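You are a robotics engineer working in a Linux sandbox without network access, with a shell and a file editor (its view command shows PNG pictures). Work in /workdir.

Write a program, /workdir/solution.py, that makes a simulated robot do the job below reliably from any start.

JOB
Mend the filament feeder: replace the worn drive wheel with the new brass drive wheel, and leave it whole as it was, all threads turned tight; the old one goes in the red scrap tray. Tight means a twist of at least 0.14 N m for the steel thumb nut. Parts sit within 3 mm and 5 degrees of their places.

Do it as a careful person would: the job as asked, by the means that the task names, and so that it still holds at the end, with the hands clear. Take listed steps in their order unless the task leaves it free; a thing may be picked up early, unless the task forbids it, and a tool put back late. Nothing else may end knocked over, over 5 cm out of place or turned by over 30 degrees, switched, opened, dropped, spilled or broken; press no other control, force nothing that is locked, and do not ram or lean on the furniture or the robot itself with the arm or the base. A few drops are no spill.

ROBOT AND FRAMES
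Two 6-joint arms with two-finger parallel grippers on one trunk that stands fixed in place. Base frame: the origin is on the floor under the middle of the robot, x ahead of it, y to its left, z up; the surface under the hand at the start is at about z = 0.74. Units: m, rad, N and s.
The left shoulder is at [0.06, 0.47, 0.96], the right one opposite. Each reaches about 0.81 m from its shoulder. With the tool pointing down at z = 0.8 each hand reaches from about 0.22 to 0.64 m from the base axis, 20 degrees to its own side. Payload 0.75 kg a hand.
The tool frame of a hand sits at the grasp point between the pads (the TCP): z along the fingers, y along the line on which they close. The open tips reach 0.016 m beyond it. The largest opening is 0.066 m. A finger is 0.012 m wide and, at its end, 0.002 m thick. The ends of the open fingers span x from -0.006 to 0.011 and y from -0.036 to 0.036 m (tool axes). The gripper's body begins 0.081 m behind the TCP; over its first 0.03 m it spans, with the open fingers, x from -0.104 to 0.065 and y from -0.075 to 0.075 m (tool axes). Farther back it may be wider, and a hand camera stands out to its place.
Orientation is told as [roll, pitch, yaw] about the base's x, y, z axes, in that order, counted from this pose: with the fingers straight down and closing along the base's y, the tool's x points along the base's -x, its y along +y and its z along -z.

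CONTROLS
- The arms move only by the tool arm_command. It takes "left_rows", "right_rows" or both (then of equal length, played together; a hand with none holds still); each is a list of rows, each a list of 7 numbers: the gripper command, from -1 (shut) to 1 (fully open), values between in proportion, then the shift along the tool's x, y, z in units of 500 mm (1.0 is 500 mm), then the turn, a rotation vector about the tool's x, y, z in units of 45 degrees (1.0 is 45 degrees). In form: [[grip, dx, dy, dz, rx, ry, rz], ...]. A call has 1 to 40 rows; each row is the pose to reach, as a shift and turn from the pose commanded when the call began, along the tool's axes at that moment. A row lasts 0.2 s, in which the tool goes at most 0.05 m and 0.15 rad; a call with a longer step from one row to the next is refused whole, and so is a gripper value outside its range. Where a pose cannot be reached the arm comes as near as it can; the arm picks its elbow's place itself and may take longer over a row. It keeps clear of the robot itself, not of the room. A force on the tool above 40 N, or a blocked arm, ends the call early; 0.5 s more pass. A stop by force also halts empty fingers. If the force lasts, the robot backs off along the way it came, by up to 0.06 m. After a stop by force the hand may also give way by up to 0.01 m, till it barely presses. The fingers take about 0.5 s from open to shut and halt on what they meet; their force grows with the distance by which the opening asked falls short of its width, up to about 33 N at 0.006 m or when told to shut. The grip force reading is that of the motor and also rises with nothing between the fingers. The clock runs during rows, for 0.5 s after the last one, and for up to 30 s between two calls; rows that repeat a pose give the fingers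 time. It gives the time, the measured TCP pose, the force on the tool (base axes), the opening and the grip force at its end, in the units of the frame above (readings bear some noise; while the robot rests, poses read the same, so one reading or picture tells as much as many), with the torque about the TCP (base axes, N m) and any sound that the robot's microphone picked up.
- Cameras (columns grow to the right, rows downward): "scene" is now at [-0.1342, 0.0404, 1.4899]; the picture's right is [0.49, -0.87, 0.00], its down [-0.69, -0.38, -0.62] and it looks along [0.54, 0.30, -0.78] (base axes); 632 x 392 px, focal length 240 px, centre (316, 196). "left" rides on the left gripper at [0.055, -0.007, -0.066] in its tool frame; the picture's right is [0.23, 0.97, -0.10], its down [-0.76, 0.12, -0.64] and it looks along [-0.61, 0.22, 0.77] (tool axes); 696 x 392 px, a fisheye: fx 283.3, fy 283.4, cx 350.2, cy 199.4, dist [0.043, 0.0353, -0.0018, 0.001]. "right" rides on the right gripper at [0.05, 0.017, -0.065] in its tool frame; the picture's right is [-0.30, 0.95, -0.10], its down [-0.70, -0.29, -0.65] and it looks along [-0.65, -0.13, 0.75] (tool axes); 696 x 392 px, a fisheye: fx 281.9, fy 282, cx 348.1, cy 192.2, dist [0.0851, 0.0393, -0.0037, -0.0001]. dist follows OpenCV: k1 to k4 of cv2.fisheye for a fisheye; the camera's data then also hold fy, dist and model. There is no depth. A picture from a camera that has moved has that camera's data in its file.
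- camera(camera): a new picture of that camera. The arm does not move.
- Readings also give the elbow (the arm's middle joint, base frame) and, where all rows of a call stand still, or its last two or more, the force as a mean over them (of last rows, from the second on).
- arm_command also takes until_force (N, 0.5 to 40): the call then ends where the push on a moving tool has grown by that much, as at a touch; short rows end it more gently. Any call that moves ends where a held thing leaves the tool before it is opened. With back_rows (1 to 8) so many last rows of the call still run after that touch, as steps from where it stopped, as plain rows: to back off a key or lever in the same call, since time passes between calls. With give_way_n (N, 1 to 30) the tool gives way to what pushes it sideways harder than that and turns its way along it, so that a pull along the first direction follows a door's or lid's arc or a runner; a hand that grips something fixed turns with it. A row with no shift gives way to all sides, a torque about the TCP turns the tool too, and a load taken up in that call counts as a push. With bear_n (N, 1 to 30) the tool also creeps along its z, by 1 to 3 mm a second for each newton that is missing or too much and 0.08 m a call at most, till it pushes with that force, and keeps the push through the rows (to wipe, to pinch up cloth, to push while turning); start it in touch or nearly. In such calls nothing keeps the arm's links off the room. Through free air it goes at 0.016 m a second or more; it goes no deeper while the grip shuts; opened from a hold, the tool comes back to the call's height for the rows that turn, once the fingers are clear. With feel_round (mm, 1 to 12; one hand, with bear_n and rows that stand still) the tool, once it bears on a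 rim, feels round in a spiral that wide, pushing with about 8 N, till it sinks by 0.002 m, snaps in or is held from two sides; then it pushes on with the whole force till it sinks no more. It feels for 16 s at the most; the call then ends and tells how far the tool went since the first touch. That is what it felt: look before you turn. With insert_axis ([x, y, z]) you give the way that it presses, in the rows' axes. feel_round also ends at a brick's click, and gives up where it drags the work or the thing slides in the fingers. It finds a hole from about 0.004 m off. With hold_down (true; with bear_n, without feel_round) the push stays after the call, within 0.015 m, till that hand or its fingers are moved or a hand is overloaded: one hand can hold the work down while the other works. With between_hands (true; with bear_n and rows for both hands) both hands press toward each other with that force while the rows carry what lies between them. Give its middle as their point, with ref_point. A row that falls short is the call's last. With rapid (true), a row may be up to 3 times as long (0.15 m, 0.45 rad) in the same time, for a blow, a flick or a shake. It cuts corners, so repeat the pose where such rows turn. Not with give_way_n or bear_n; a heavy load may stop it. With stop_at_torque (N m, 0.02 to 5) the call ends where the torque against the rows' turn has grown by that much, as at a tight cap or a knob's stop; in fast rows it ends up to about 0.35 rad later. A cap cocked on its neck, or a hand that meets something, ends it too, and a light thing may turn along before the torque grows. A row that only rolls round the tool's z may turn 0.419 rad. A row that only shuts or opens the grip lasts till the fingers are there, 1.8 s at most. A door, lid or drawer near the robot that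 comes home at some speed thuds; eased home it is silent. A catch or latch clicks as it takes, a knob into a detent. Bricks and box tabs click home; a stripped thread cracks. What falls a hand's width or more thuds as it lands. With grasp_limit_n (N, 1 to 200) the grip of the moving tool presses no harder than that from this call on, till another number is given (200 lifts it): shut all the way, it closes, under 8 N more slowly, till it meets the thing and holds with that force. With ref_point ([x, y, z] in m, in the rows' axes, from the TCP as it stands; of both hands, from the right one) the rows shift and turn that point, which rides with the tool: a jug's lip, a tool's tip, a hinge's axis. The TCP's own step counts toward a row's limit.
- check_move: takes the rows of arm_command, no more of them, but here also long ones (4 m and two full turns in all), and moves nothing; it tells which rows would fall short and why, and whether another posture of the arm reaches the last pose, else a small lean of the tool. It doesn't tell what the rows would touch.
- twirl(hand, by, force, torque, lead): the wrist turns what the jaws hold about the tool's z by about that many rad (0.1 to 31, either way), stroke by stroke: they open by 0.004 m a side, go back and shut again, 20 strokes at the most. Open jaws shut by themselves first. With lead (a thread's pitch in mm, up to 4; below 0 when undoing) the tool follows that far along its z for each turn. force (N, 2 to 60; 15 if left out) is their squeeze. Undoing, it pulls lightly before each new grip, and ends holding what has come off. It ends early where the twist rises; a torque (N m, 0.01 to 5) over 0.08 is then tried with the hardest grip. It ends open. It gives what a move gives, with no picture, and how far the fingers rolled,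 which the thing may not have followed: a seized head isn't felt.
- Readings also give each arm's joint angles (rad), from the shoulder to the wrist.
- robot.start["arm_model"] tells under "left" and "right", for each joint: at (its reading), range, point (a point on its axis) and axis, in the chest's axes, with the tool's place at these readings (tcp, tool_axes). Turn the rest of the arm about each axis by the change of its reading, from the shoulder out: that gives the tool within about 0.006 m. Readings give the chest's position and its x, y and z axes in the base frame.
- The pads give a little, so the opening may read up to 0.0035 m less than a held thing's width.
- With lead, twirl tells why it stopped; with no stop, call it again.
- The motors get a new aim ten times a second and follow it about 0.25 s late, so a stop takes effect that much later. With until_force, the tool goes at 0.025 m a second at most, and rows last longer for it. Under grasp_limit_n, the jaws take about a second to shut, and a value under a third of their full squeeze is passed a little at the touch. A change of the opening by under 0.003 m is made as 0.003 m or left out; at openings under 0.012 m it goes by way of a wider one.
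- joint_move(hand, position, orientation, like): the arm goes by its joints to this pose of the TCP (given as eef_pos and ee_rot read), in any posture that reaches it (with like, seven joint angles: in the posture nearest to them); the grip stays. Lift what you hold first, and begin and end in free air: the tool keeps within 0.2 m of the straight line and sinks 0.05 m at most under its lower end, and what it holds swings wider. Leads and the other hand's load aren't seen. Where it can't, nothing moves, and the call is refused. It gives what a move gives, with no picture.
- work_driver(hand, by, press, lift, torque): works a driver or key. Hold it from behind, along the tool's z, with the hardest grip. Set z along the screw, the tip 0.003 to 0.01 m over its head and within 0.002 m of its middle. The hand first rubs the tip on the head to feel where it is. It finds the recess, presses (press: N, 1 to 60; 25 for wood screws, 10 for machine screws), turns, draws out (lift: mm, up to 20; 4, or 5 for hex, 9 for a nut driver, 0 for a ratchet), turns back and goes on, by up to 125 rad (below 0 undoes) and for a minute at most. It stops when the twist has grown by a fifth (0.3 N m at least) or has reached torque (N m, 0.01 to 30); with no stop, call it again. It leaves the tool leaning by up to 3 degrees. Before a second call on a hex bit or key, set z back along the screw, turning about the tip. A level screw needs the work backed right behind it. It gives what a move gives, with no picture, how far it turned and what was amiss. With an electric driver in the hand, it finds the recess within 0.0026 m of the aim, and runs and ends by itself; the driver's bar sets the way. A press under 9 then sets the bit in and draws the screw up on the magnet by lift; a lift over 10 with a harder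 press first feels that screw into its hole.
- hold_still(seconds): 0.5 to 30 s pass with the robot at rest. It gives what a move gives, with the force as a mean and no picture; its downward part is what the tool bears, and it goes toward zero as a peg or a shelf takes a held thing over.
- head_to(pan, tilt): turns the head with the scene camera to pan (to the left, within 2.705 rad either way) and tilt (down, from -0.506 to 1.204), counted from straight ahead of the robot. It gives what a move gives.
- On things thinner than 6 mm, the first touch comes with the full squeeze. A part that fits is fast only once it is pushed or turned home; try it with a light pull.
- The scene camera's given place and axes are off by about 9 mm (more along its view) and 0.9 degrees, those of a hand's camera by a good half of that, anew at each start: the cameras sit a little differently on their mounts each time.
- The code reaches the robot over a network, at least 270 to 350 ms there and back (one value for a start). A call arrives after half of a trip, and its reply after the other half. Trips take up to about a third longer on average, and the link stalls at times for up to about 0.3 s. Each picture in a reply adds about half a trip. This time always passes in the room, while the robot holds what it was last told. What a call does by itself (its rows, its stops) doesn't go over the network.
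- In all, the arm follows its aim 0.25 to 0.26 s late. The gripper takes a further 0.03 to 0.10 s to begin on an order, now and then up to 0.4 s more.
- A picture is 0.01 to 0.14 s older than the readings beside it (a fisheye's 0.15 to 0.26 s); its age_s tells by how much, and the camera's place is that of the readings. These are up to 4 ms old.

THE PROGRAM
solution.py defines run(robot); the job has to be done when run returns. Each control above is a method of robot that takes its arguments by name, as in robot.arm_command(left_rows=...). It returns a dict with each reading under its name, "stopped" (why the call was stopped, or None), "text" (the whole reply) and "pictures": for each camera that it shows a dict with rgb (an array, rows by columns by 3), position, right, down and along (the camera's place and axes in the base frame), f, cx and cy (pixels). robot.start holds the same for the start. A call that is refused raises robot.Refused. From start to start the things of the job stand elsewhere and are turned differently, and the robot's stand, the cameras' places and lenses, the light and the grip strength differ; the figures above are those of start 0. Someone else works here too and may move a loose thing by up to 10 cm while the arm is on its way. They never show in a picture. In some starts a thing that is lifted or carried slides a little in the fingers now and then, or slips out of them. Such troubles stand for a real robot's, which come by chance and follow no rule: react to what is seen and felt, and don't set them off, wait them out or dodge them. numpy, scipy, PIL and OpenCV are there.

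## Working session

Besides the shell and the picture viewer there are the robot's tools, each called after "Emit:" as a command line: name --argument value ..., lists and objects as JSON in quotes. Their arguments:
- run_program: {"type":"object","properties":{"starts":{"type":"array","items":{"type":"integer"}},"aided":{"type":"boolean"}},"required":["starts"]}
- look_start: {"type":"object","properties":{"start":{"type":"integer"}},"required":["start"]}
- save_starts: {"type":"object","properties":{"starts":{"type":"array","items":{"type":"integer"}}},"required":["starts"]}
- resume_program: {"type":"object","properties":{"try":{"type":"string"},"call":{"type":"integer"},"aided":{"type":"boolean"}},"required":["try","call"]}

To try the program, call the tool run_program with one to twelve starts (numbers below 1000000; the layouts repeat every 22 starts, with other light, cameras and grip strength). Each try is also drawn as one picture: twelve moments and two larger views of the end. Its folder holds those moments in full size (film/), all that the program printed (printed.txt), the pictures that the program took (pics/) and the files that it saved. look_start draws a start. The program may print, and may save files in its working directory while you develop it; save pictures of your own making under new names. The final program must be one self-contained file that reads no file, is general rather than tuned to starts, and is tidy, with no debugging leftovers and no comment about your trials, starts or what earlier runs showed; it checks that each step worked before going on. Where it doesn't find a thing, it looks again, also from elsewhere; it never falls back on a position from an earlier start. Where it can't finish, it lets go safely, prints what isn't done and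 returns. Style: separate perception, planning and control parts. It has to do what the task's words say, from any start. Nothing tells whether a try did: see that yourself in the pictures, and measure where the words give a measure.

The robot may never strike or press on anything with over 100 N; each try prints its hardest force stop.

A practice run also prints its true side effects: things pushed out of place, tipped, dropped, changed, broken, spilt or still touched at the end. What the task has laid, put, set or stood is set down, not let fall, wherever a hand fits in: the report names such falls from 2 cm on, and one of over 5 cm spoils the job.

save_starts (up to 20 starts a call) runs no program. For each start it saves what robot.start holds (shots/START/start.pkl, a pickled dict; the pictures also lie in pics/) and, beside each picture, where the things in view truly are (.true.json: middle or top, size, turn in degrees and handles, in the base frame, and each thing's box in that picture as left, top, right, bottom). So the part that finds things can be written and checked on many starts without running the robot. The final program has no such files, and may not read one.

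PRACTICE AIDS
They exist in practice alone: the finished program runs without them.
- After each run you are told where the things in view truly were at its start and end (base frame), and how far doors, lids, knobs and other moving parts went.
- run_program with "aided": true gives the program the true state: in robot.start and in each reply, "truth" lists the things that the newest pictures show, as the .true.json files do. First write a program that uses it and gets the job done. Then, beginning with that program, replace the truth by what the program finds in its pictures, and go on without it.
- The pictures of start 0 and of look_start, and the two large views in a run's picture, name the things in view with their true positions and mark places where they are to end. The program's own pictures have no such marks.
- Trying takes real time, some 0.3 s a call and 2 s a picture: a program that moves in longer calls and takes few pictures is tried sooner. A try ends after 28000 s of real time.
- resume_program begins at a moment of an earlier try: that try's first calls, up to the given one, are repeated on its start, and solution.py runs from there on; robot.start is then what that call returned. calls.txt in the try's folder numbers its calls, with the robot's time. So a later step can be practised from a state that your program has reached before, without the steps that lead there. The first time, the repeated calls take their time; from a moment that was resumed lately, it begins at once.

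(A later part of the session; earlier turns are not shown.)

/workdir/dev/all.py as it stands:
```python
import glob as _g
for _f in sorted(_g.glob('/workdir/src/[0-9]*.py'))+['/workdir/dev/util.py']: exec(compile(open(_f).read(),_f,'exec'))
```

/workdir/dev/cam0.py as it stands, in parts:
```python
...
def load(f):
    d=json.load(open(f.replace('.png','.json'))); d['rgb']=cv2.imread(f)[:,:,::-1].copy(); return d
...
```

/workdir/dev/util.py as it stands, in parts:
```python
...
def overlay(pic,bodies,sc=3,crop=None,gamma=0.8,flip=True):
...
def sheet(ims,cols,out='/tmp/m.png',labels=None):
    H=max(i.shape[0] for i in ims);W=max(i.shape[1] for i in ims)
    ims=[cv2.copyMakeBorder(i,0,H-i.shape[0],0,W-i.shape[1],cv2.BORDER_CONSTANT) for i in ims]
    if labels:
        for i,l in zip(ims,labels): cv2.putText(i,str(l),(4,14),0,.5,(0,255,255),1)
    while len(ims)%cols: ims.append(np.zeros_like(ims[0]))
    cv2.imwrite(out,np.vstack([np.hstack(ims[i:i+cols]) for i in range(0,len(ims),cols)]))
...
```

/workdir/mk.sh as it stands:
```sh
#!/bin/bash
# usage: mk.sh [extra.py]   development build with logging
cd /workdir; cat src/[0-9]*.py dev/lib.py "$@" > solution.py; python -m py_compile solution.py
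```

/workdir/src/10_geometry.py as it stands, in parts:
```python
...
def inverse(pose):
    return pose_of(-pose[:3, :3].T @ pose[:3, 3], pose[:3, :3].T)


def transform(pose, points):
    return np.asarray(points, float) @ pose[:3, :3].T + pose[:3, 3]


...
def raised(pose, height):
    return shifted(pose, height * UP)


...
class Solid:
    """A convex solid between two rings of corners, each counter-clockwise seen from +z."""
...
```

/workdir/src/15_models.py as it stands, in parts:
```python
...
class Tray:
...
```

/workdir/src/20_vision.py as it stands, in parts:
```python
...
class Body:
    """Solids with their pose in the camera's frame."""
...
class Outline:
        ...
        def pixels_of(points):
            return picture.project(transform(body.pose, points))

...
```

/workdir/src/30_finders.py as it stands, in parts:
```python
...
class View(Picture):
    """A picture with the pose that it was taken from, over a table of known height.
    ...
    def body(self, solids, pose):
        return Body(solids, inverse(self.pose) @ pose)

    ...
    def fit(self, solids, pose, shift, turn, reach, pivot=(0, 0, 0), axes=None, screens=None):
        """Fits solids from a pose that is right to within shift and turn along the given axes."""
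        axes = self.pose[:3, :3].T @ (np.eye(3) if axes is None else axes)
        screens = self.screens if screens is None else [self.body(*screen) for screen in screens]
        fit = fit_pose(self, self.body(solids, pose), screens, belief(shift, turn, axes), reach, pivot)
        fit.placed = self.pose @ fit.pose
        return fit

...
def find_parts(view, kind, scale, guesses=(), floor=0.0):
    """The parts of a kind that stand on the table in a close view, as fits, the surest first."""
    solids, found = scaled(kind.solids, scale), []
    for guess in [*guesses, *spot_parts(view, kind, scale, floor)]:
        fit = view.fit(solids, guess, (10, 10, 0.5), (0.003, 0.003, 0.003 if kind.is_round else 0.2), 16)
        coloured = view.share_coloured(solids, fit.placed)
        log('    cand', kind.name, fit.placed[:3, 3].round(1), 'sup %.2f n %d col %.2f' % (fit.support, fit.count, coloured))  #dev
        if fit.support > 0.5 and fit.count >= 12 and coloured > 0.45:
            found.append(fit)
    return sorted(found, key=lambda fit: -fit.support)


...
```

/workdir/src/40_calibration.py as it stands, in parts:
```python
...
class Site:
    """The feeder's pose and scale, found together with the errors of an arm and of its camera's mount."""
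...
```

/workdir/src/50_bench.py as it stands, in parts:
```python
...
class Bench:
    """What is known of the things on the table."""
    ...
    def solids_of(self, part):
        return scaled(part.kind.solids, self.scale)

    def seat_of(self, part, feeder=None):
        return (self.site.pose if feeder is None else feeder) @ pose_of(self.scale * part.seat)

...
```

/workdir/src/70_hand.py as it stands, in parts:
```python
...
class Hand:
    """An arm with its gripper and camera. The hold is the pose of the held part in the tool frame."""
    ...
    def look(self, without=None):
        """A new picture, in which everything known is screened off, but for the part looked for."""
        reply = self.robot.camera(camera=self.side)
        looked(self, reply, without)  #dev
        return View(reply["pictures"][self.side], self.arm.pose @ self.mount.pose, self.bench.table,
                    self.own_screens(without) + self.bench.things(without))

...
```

```bash
cd /workdir; grep -v "stroke" runs/020_start0/log.txt | cut -c1-170 | tr -s ' '
```

```text
TRUE feeder [479. 228. 740.] -83.0 k 1.000
 jump left [ 5. 1. -13. -0. 5. 4.]
 look 0 left call 3 t 3 
 look 1 left call 5 t 5 
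 jump right [ 1. 4. -13. 2. 5. 0.]
 look 2 right call 8 t 11 
 look 3 right call 10 t 13 
STEP survey [] call 10
 look 4 scene call 12 t 13 
 look 5 left call 14 t 20 
 view [(0.83, 241), (0.83, 241), (0.77, 222), (0.77, 222)]
 site left k 0.998 [ 477.7 220.9 739.9 -144.9] b [ 3. 2. -0. -5. 1. 13.] M [-0.7 -0.2 14. 1.1 6.2 7.5] res [-0.2 0.1 0. 0.3 3.7 2. ] sup 0.83
 look 6 left call 16 t 23 
 view [(0.77, 333), (0.78, 338)]
 site left k 1.003 [ 478.4 227.3 739. -144.2] b [ 0. 4. 4. -35. 5. 24.] M [-0.3 -0.3 14.1 0.6 0.3 -0.3] res [-0.1 -0.1 -0.1 -0.2 -0.2 0.1] sup 0.78
 look 7 left call 18 t 29 
 view [(0.69, 262), (0.69, 262)]
 site left k 0.994 [ 477.9 227.7 741.2 -144.2] b [ -0. -1. 9. -41. -1. 25.] M [-0. -0.1 13.9 6.8 -2.4 -1.8] res [-0.2 -0.2 -0.8 -0.2 -0.4 -0.2] sup 0.69
 look 8 left call 21 t 41 
 view [(0.75, 302), (0.75, 302)]
 site left k 0.996 [ 478.1 227.8 740.8 -143.8] b [ -0. -2. 6. -39. 4. 29.] M [ 0. -0. 14. 6.3 -1.6 -1.2] res [ 0.6 0.2 1. -0.1 0.5 -0.2] sup 0.75
 look 9 left call 23 t 46 
 view [(0.93, 312), (0.93, 312)]
 site left k 0.997 [ 478.1 227.9 740.5 -143. ] b [ 0. 1. 2. -40. 3. 37.] M [-0. 0.1 14. 7.7 -1.3 -1. ] res [ 0.1 0. -0.1 0.9 1. 0.4] sup 0.93
 look 10 left call 25 t 53 
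 view [(0.84, 305), (0.84, 305)]
 site left k 0.995 [ 478. 228. 740.6 -143.4] b [ 0. 5. -2. -39. 4. 34.] M [-0.1 0.1 14. 8. -0.6 -0.4] res [-0. -0.4 -0.8 0.7 0.8 -0.2] sup 0.84
STEP search ['brass drive wheel'] call 25
 look 11 scene call 27 t 58 
 look 12 left call 30 t 62 true [403. 304. 752.] tilt 0
 cand brass drive wheel [402. 304.2 740.6] sup 0.78 n 29 col 0.98
STEP lay_aside ['red hand wheel'] call 30
 look 13 left call 33 t 68 true [478. 228. 850.] tilt 0
 feeder [-0.48 0.08 0.01 3.64 3.34 -0.67] sup 0.83 n 334
 on seat red hand wheel [ 0.26 -0.05 -0.29] sup 0.78 n 52 col 0.97 lean 0.00 roll 0.17
 settle 0 True [ 1.4 -0.5 -0. ] [-1. -3. -1.]
 settle 0 True [-0.3 0.6 0.7] [-0. -1. -0.]
 gripped red hand wheel gap 26.2 [ 1.07 -0.65 -0.77]
 pull 7 0.3 [ -1.1 0. -14.8] gap 26.2
 TEXT heard: pop call 37
 pull 12 8.5 [-0.9 -0.3 -2.8] gap 26.2
 look 14 left call 40 t 81 true [350. 262. 779.] tilt 1
 hold [array([ 0.4, 0. , 0.7, -1.5, -9.2, 0.6]), array([ -0.9, 0.2, 2.1, 0.5, -13.9, -0.1])] ['0.62/48', '0.69/51']
 settle 1 True [-2.1 0.9 -1. ] [6. 9. 3.]
 down [ 1.81 -0.6 0.72] [-3.4 3.1 10.4]
STEP lay_aside ['thumb nut'] call 45
 look 15 left call 48 t 96 true [472. 275. 849.] tilt 0 true [485. 180. 850.] tilt 0
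 feeder [-0.34 0.54 0.21 1.03 2.83 0.99] sup 0.87 n 316
 on seat thumb nut [-0.33 0.08 1.04] sup 0.79 n 50 col 0.76 lean 0.00 roll -0.00
 settle 0 True [-0.5 0.3 0. ] [-2. -5. -0.]
 settle 6 False [-0.9 0.4 0.3] [2. 7. 2.]
 straddle lean 0.000 roll 2.68
 look 16 left call 68 t 182 true [472. 275. 854.] tilt 0 true [485. 180. 850.] tilt 0
 feeder [0.11 0.19 0.17 1.95 1.4 1.22] sup 0.85 n 303
 on seat thumb nut [0.29 0.05 5.15] sup 0.77 n 49 col 0.76 lean 0.00 roll -0.00
 settle 0 True [ 0.7 -0. -0. ] [ 1. -3. 1.]
 settle 1 True [-0.2 -0.1 -0.2] [ 1. 2. -1.]
 gripped thumb nut gap 19.6 [0.18 0.14 0.23]
 pull 7 5.7 [ 2.6 -1.4 -2.2] gap 19.6
 look 17 left call 75 t 196 true [335. 326. 782.] tilt 0 true [485. 180. 850.] tilt 0
 hold [array([-0.8, -0.1, 0.4, 3.2, 14.7, -0.3]), array([-2.5, 0.2, 2.4, 5.7, 4.9, 0.1])] ['0.61/42', '0.70/47']
 settle 1 True [-1.7 1.2 -0. ] [4. 4. 0.]
 down [ 0.86 -0.32 -0.61] [0.4 0.3 7.9]
STEP lay_aside ['thumb nut'] call 80
 look 18 left call 83 t 212 true [333. 328. 748.] tilt 0 true [485. 180. 850.] tilt 0
 feeder [-0.39 -0.5 -0.44 -2.35 0.1 -0.6 ] sup 0.77 n 200
 on seat thumb nut [-0.09 -0.13 1.11] sup 0.55 n 34 col 0.78 lean 0.00 roll 0.10
 settle 0 True [ 1.1 -1.3 0.8] [-10. -11. -3.]
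 settle 4 True [-0. 0.3 -0.7] [2. 2. 3.]
 straddle lean 0.000 roll 2.69
 look 19 left call 101 t 295 true [333. 328. 748.] tilt 0 true [485. 180. 854.] tilt 0
 feeder [-0.22 -0.58 -0.07 -1.07 0.2 0.63] sup 0.77 n 191
 on seat thumb nut [-0.09 -0.1 4.87] sup 0.54 n 34 col 0.79 lean 0.00 roll 0.10
 settle 0 True [-0.1 -1.3 -0. ] [-3. 1. -1.]
 settle 3 False [-0.2 1.3 0.1] [ 8. 1. -3.]
 gripped thumb nut gap 19.6 [ 1.31 -0.34 0.06]
 pull 7 3.1 [-0.8 0. -4.2] gap 19.6
 pull 12 9.1 [-0.1 0.1 -3.6] gap 19.6
 look 20 left call 111 t 313 true [333. 328. 748.] tilt 0 true [286. 277. 782.] tilt 1
 hold [array([-0.9, 0.3, 0.8, -0.1, 15.8, 0.6]), array([-2.1, 0.3, 2.2, -0.5, 6.7, 0.3])] ['0.68/49', '0.68/46']
 settle 1 True [-1.4 1.6 -1.7] [3. 5. 1.]
 down [ 0.11 -0.47 -1.37] [-2.3 0.1 7.1]
STEP lay_aside ['cover'] call 116
 look 21 left call 119 t 329 true [478. 228. 838.] tilt 0
 feeder [ 0.31 -0.37 0.2 -1.66 3.2 -1.52] sup 0.94 n 176
 on seat cover [-0.01 0.01 0. ] sup 1.00 n 134 col 0.99 lean 0.00 roll 0.96
 settle 2 True [ 1.2 -0.5 2.5] [-0. -4. -5.]
 settle 3 False [ 1. -0.9 1.6] [-5. -8. 3.]
 gripped cover gap 49.1 [-0.23 0.66 -1.4 ]
 pull 7 5.9 [ 0.2 -0.4 -2.9] gap 49.1
 look 22 left call 130 t 352 true [399. 425. 779.] tilt 0
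 hold [array([-0.6, 0.1, 0.3, -1.3, 6.2, -1.7]), array([-0.6, 0.1, 0.3, -2.6, 6.2, -1.5])] ['0.88/184', '0.88/182']
 settle 1 True [-0.9 -0.9 -0.8] [ 3. 5. -4.]
 down [ 1.04 -0.06 -0.27] [-5.3 2.3 6.5]
STEP lay_aside ['white gear'] call 135
 look 23 left call 138 t 368 true [478. 228. 825.] tilt 0
 feeder [-0.18 -0.04 -0.52 3.41 2.49 0.5 ] sup 0.94 n 250
 on seat white gear [-0.38 0.41 2.24] sup 0.87 n 54 col 1.00 lean 0.00 roll 0.43
 settle 0 True [ 1.2 -0.6 -0. ] [-2. -1. -1.]
 settle 3 False [ 0.6 -0.8 1.2] [-7. 1. 3.]
 gripped white gear gap 33.8 [-0.76 0.82 -1.1 ]
 pull 7 6.4 [-0.5 -0.2 -3.5] gap 33.8
 look 24 left call 147 t 389 true [380. 199. 783.] tilt 0
 hold [array([-1.1, 0.1, 0.4, 1.4, 10.9, 0.6]), array([-0.9, 0.2, 0.7, 3.4, 41. , -1.6])] ['0.48/50', '0.44/46']
 settle 1 True [ 0.4 0.4 -0.1] [-3. 0. 2.]
 down [ 0.07 -0.69 -0.87] [-0.3 0.6 6.6]
STEP scrap ['worn drive wheel'] call 152
 look 25 left call 155 t 405 true [479. 228. 806.] tilt 0
 feeder [ 0.03 -0.53 -0.93 2.34 1.59 1.42] sup 0.99 n 130
 on seat worn drive wheel [0.28 0.25 0.1 ] sup 1.00 n 28 col 0.71 lean 0.00 roll 0.96
 settle 0 True [-0.1 -1.7 0. ] [ 3. -1. 0.]
 settle 1 True [-0.5 0.4 -0.7] [7. 4. 0.]
 gripped worn drive wheel gap 12.8 [ 0.15 -0.76 0.7 ]
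 pull 7 5.3 [-0.9 -0.1 -3.1] gap 12.8
 look 26 left call 162 t 422 true [440. 69. 796.] tilt 0
 hold [array([-0.2, 0.1, 0.2, -1.7, 19.2, -0.1]), array([-1. , 0.1, 2.3, 0.2, 61.1, -1.6])] ['0.77/44', '0.90/47']
 settle 1 True [0.3 1.2 2.3] [-0. 1. -2.]
 down [-1.42 -0.38 -2.6 ] [-0.7 0.1 2.7]
 look 27 left call 168 t 432 true [439. 68. 756.] tilt 0
STEP install ['brass drive wheel'] call 168
 look 28 left call 171 t 439 true [403. 304. 752.] tilt 0
 cand brass drive wheel [401.4 305. 740.4] sup 0.77 n 41 col 0.99
 cand brass drive wheel [401.4 305.1 740.4] sup 0.77 n 41 col 0.99
 settle 2 True [ 1.3 -0.4 0.2] [-1. -3. -1.]
 settle 0 True [-0.2 -0.4 0.3] [-3. 0. 1.]
 gripped brass drive wheel gap 12.8 [ 1.46 -0.79 -0.2 ]
 look 29 left call 178 t 452 true [478. 226. 873.] tilt 0
 hold [array([ -1.6, 0. , 0.1, -4.9, -18.8, -0.1]), array([-2.9, 0. , 3.1, 2. , 66.5, 0.3])] ['0.67/37', '0.81/39']
 feeder [-0.03 -0.63 -0.5 -0.73 2.37 1.52] sup 0.85 n 93
 settle 3 True [ 0.3 -0.2 0.2] [-7. -0. -1.]
 thread (0, 0) [ 0.2 -1.1 -9.26] [ 0.6 -0.2 2.5]
 seated [ 0.51 -1.99 -2.72] [ 1.8 -0.2 3.8]
 look 30 left call 189 t 473 true [479. 227. 806.] tilt 0
 feeder [ 0.15 -0.38 -0.88 2.29 1.87 0.63] sup 0.87 n 135
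 on seat brass drive wheel [0.13 0.05 1.65] sup 0.78 n 21 col 0.76 lean 0.00 roll 0.96
STEP install ['white gear'] call 189
 look 31 left call 192 t 480 true [381. 200. 749.] tilt 0
 cand white gear [381. 200. 740.8] sup 0.80 n 68 col 0.95
 cand white gear [381.1 199.9 740.8] sup 0.80 n 68 col 0.96
 cand white gear [ 758.7 -438.1 740.6] sup 0.09 n 1 col 0.85
 settle 0 True [1.2 0.5 0. ] [ 3. -0. 5.]
 settle 2 True [-0.4 -0.5 0.3] [-9. -2. -8.]
 gripped white gear gap 33.8 [ 0.26 -0.3 -0.43]
 look 32 left call 199 t 497 true [478. 228. 869.] tilt 0
 hold [array([ 0.1, -0.2, -0.1, 1.4, 10.4, -0.3]), array([ 0.3, -0.2, -0.3, 16.1, 21.9, 7.1])] ['0.75/80', '0.77/83']
 feeder [-0.09 -0.28 -0.42 0.67 2.69 1.06] sup 0.91 n 172
 settle 6 False [-0.1 -0. -2. ] [-2. 4. -0.]
 thread (0, 0) [-0.03 0.04 -9.32] [ 0. -1.1 1.6]
 seated [ 0.19 -0.29 0.48] [-1.1 0.8 11. ]
 look 33 left call 213 t 521 true [479. 227. 825.] tilt 0
 feeder [ 0.88 -1.62 -0.58 -1. 0.09 0.15] sup 0.93 n 246
 on seat white gear [-0.02 0.29 2.51] sup 0.90 n 52 col 1.00 lean 0.00 roll 0.44
STEP install ['cover'] call 213
 look 34 left call 216 t 528 true [398. 424. 745.] tilt 0
 cand cover [397.5 424.4 740.5] sup 0.90 n 139 col 1.00
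 cand cover [397.5 424.4 740.5] sup 0.90 n 139 col 1.00
 settle 0 True [-0.9 0.2 0. ] [-1. 9. -5.]
 settle 2 True [0.5 0.3 0.2] [ 2. -2. -3.]
 gripped cover gap 49.1 [-0.52 -0.2 -0.18]
 look 35 left call 223 t 544 true [476. 230. 863.] tilt 1
 hold [array([ 0.5, 0.1, 0.2, 1.9, 0. , -1. ]), array([ 0.5, 0.1, 0.2, 3.3, -0.1, -1.1])] ['0.91/183', '0.90/181']
 feeder [ 0. 0. -0. 0. -0. 0.] sup 0.00 n 0
 settle 1 True [-0.3 -0.2 0.5] [-0. -1. 3.]
 thread (0, 0) [ 0.26 -0.3 -10.65] [ 0.4 -0.5 2.1]
 seated [ 0.73 -0.2 -0.24] [-2.1 2.4 8.5]
 look 36 left call 232 t 558 true [479. 228. 838.] tilt 0
 feeder [ 0.15 0.05 0.1 -1.88 4.7 0.44] sup 0.98 n 165
 on seat cover [ 0.01 0. -0.01] sup 1.00 n 127 col 0.98 lean 0.01 roll 0.96
STEP install ['thumb nut'] call 232
 look 37 left call 235 t 564 true [333. 328. 748.] tilt 0 true [284. 279. 748.] tilt 0
 cand thumb nut [332.5 328.2 740.6] sup 0.41 n 24 col 0.86
 cand thumb nut [332.6 328.2 740.6] sup 0.41 n 24 col 0.86
MISHAP the thumb nut is no longer where it stood call 235
STEP install ['thumb nut'] call 238
 look 38 left call 241 t 575 true [333. 328. 748.] tilt 0 true [284. 279. 748.] tilt 0
 cand thumb nut [333.8 327.7 740.6] sup 0.56 n 14 col 0.88
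 cand thumb nut [334.5 327.9 740.6] sup 0.56 n 14 col 0.87
 look 39 left call 244 t 580 true [333. 328. 748.] tilt 0 true [284. 279. 748.] tilt 0
 cand thumb nut [331.6 328.5 740.5] sup 0.36 n 21 col 0.85
 cand thumb nut [331.6 328.5 740.6] sup 0.37 n 22 col 0.85
MISHAP the thumb nut is no longer where it stood call 244
STEP install ['thumb nut'] call 247
 look 40 left call 250 t 591 true [333. 328. 748.] tilt 0 true [284. 279. 748.] tilt 0
 cand thumb nut [334.6 327.9 740.6] sup 0.60 n 15 col 0.83
 cand thumb nut [334.7 328. 740.6] sup 0.60 n 15 col 0.84
 look 41 left call 253 t 596 true [333. 328. 748.] tilt 0 true [284. 279. 748.] tilt 0
 cand thumb nut [332.6 327.7 740.5] sup 0.51 n 30 col 0.87
 cand thumb nut [332.6 327.7 740.6] sup 0.44 n 26 col 0.87
 settle 1 True [-0.8 0.6 0. ] [ 1. -5. -5.]
 settle 0 True [ 0.1 -0. 0.6] [-1. -3. -1.]
 gripped thumb nut gap 19.6 [-0.3 0.22 -0.56]
 look 42 left call 259 t 609 true [469. 275. 868.] tilt 0 true [284. 279. 748.] tilt 0
 hold [array([ 0.2, 0.2, 0.7, 0.6, 25.2, 0.8]), array([-0.9, 0.3, 2.3, 4.4, 41.8, 1.2])] ['0.65/47', '0.64/42']
 feeder [-0.32 0.78 -0.31 -0.12 10.44 2.65] sup 0.90 n 257
 settle 6 False [ 0.8 -0.1 -0.3] [-5. 2. 6.]
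 thread (0, 0) [ 1.21 -0.56 -4.36] [-0.5 -0.3 10.6]
 seated [ 1.19 -0.5 4.76] [-3.3 0.9 7.8]
 look 43 left call 273 t 631 true [472. 275. 854.] tilt 0 true [284. 279. 748.] tilt 0
 feeder [ 0.11 0.58 -0.32 1.55 7.87 0.79] sup 0.86 n 307
 on seat thumb nut [-0.2 -0.09 5.03] sup 0.82 n 54 col 0.78 lean 0.01 roll -0.00
 settle 0 True [-0.5 0.8 -1.9] [-1. -0. 1.]
 settle 1 True [-0.2 0.2 0.4] [-1. 0. 1.]
 straddle lean 0.000 roll -2.68
 STOPPED stopped in row 13 (left hand): the torque grew by the amount asked; the commanded pose is now the measured one call 327
 stop stopped in row 13 (left hand): the torque grew by the amount asked; the commanded pose is now the measured one [-0.02 0. -0.34] 2.0979999620662446
 twist [-0.02 -0.13 0.23] 2.100
 twist [0.11 0.04 0.31] 2.145
 twist [-0.03 0.05 0.41] 2.178
 jump left [ 0. -0. 0. 0. -2. 0.]
 look 44 left call 337 t 776 true [472. 275. 849.] tilt 0 true [284. 279. 748.] tilt 0
 feeder [ 0.5 -0.02 0.19 -0.55 6.5 2.7 ] sup 0.87 n 304
 on seat thumb nut [-0.28 -0.11 -0.09] sup 0.77 n 46 col 0.77 lean 0.01 roll -0.01
STEP install ['thumb nut'] call 337
 look 45 left call 340 t 782 true [472. 275. 849.] tilt 0 true [284. 279. 748.] tilt 0
 cand thumb nut [283.6 280.1 740.5] sup 0.58 n 34 col 0.87
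 cand thumb nut [283.7 280.1 740.5] sup 0.58 n 34 col 0.88
 settle 1 True [-0.4 0.7 -1.7] [ 3. 3. -1.]
 settle 1 True [-0.3 0.5 -0.5] [-0. -1. -2.]
 gripped thumb nut gap 19.6 [ 0.24 -0.68 0.54]
 look 46 left call 347 t 798 true [472. 275. 849.] tilt 0 true [485. 181. 866.] tilt 0
 hold [array([-0.4, 0.1, 0.6, 3. , 20. , -0.5]), array([-1.3, 0.2, 2. , 6.4, 25.9, 0.2])] ['0.75/53', '0.71/48']
 feeder [ 0.23 0.66 0.12 -3.48 7.74 0.63] sup 0.75 n 163
 settle 6 True [-0.3 0. -0.5] [ 5. 3. -0.]
 thread (0, 0) [-0.16 0.32 -1.73] [-2.7 2.8 9.8]
 look 47 left call 356 t 813 true [472. 275. 849.] tilt 0 true [484. 182. 868.] tilt 1
 hold [array([-0.1, -0. , 0.3, 0.8, 12. , -0.3]), array([-1.1, 0.1, 1.4, 4.3, -0.1, -0.2])] ['0.76/53', '0.72/48']
 feeder [ 0.29 0.05 -0.01 -4.51 6.67 2.03] sup 0.72 n 159
 settle 1 True [ 0.1 -0.4 -0.6] [ -8. -13. 1.]
 thread (0, 0) [ 0.5 -1.08 -4.87] [ 2.8 -1.1 10.1]
 seated [ 0.27 -1.12 3.79] [ 4.3 -4. 4. ]
 look 48 left call 365 t 827 true [472. 275. 849.] tilt 0 true [485. 180. 854.] tilt 0
 feeder [ 0.29 -0.43 -0.08 -1.75 6.63 1.07] sup 0.69 n 189
 on seat thumb nut [-0.3 -0.54 4.72] sup 0.59 n 38 col 0.80 lean 0.01 roll 0.10
 settle 0 True [-0.9 -0.2 -3.1] [-1. 0. 1.]
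 settle 0 True [-0.5 -0.3 -0.1] [-0. 2. -1.]
 straddle lean 0.000 roll -2.69
 STOPPED stopped in row 13 (left hand): the torque grew by the amount asked; the commanded pose is now the measured one call 418
 stop stopped in row 13 (left hand): the torque grew by the amount asked; the commanded pose is now the measured one [ 0.1 0. -0.23] 2.1099999635947744
 twist [ 0.02 -0.08 0.3 ] 2.121
 twist [-0.03 0.12 0.35] 2.159
 jump left [ 0. -0. -0. -2. -0. 0.]
 look 49 left call 427 t 967 true [472. 275. 849.] tilt 0 true [485. 180. 849.] tilt 0
 feeder [ 0.15 -0.28 0.34 -1.87 5.53 -0.11] sup 0.68 n 181
 on seat thumb nut [-0.16 -0.19 6.47] sup 0.44 n 28 col 0.73 lean 0.01 roll 0.10
STEP install ['red hand wheel'] call 427
 look 50 left call 430 t 974 true [351. 262. 748.] tilt 0
 cand red hand wheel [350.3 262.7 740.7] sup 0.83 n 50 col 0.98
 cand red hand wheel [350.4 262.5 740.5] sup 0.78 n 47 col 0.98
 cand red hand wheel [403. 59.2 740.6] sup 0.45 n 5 col 0.93
 cand red hand wheel [427.5 41.2 740.6] sup 0.00 n 0 col 1.00
 cand red hand wheel [470.1 57.8 740.6] sup 0.00 n 0 col 1.00
 settle 0 True [1.4 0. 0. ] [4. 5. 4.]
 settle 1 True [-0.1 -0.2 -0.5] [ 1. 0. -6.]
 gripped red hand wheel gap 26.2 [ 0.6 -0.1 0.46]
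 look 51 left call 436 t 987 true [474. 229. 866.] tilt 1
 hold [array([-0.1, 0.2, 0.2, 0.2, 0.5, -0.2]), array([ -0.2, 0.1, 0.3, -9.1, -12.9, 3.3])] ['0.71/53', '0.65/49']
 feeder [ 0.58 -0.28 -0.33 0.79 7.38 1.21] sup 0.84 n 259
 settle 1 True [ 0.1 -0.2 1.3] [-0. -1. -1.]
 thread (0, 0) [ 0.38 -0.26 -6.56] [-1.1 0.7 4.9]
 seated [ 0.47 -0.19 1.02] [-3.1 1.4 8. ]
 press 861.4 [-4.4 2.2 10.4] 
 press 861.2 [-3.5 1.3 16.8] 
 press 861.2 [-4.9 2.6 20.3] 
 TEXT heard: snap call 443
 press 860.3 [-7.7 3.1 22.4] heard: snap
 look 52 left call 449 t 1005 true [478. 228. 850.] tilt 0
 feeder [ 0.28 -0.38 0.03 2.41 6.17 0.67] sup 0.79 n 318
 on seat red hand wheel [ 0.01 -0.25 -0.54] sup 0.81 n 54 col 0.98 lean 0.01 roll 0.17
```

View /workdir/runs/020_start0/film.png

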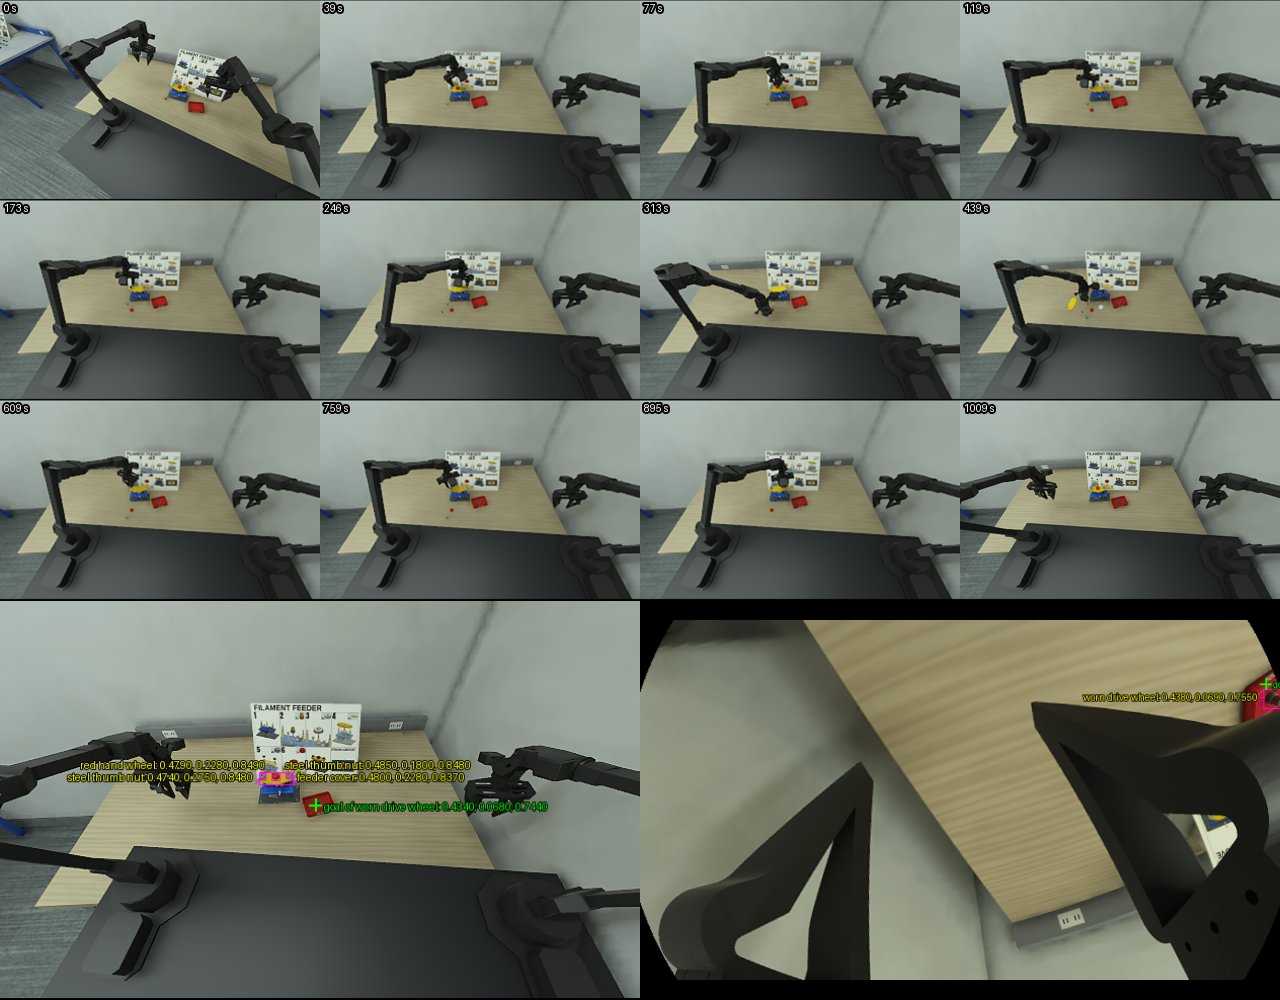

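```bash
cd /workdir && cat >> dev/util.py <<'E'
class Rec:
    """A recorded look, with the bench and the hand as they were."""
    def __init__(s,f):
        d=pickle.load(open(f,'rb')); s.__dict__.update(d); s.f=f
        s.shot['rgb']=cv2.imdecode(np.frombuffer(s.shot['rgb'],np.uint8),1)
        b=s.bench=Bench()
        for p,v in zip(b.parts,s.parts): p.place,p.pose,p.rise=v
        if s.site: b.site=Site(s.site[0]); b.site.scale=s.site[1]
        if s.tray: b.tray=Tray(*s.tray)
        if s.leaflet: b.leaflet=([Solid(*np.split(s.leaflet[0],2),'paper',False)],s.leaflet[1])
        s.part=None if s.without is None else b.parts[s.without]
        if s.side!='scene':
            h=s.hand=Hand.__new__(Hand); h.bench=b; h.side=s.side; h.held=None if s.held is None else b.parts[s.held]; h.hold=s.hold
            h.arm=type('A',(),dict(pose=s.tool,gap=s.gap,joints=s.joints))(); h.mount=type('M',(),dict(pose=s.mount))()
            h.robot=type('R',(),dict(camera=staticmethod(lambda camera:{'pictures':{s.side:s.shot}})))()
    def view(s,part=0):
        if s.side=='scene':
            v=View(s.shot,None,s.bench.table); v.pose=v.pose@s.head; return v
        return s.hand.look(s.part if part==0 else part)
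    def true(s,part):
        w=part.kind.name.split()
        return [(transform(s.bench.site.pose,transform(inverse(s.W),1000*np.array(t['centre']))),t['tilt']) for t in s.truth or [] if w[0] in t['name'] and w[-1] in t['name']]
def rec(run,start,n): return Rec(glob.glob('/workdir/runs/%03d_start%d/v%03d.pk'%(run,start,n))[0])
def zoom(view,solids,pose,half=60,sc=3,marks=True):
    c=view.pixels_of(transform(pose,solids[0].middle)); c=np.clip(view.size-1-c,half,view.size-half-1)
    bodies=[view.body(solids,pose)]+[Body([Solid(*np.split(x.corners,2),x.material,False) for x in b.solids],b.pose) for b in view.screens]
    return overlay(view,bodies if marks else [],sc,np.r_[c-half,c+half].astype(int))
E
cat > /tmp/v.py <<'E'
exec(open('/workdir/dev/all.py').read())
VERBOSE=False
ims=[];L=[]
for n in (37,42,15,31,32,23,28,29,30,50,51,26):
    r=rec(20,0,n); v=r.view(); p=r.part; S=r.bench.solids_of(p)
    pose=r.tool@r.hold if p.place=='hand' else raised(r.bench.seat_of(p),p.rise) if p.place=='feeder' else p.pose
    f=v.fit(S,pose,(2,2,.3),.003,10)
    ims.append(zoom(v,S,f.placed,62,3)); L.append('%d %.2f'%(n,f.support))
sheet(ims,3,labels=L)
E
python /tmp/v.py
```

```text
(no output)
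```

View /tmp/m.png

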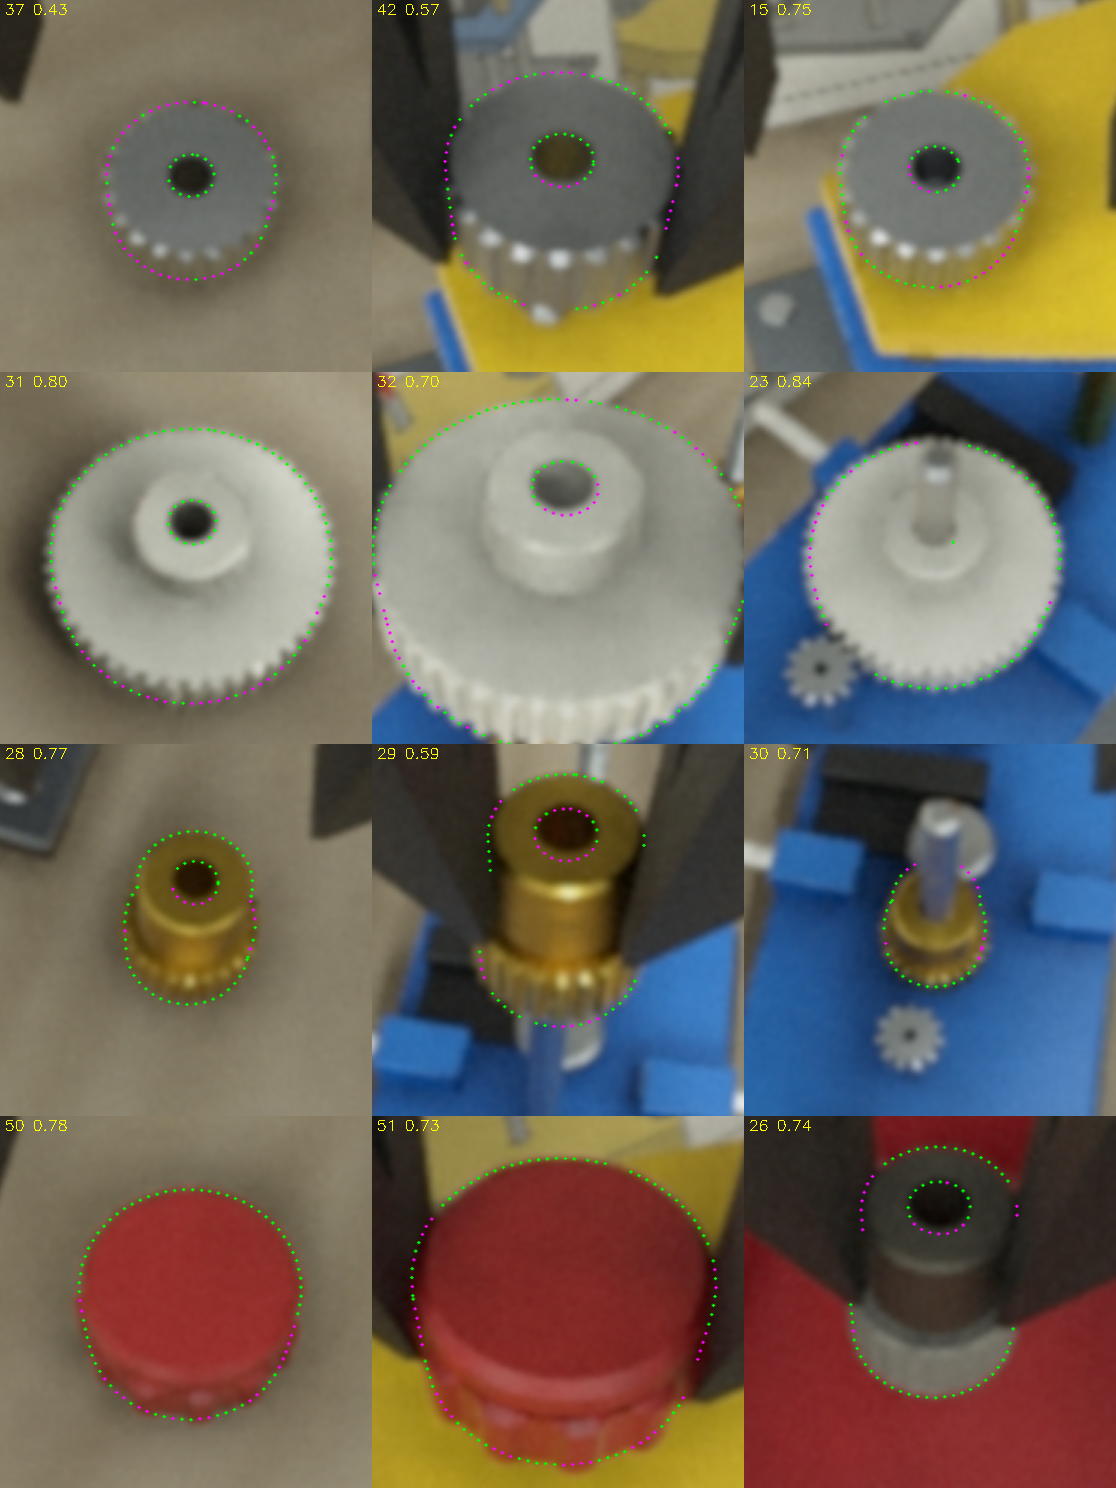

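```bash
cd /workdir && sed -i 's/if fit.support > 0.5 and fit.count >= 12 and coloured > 0.45:/if fit.support + coloured > 1.05 and fit.support > 0.25 and fit.count >= 10:/' src/30_finders.py && ./mk.sh
```

```text
(no output)
```

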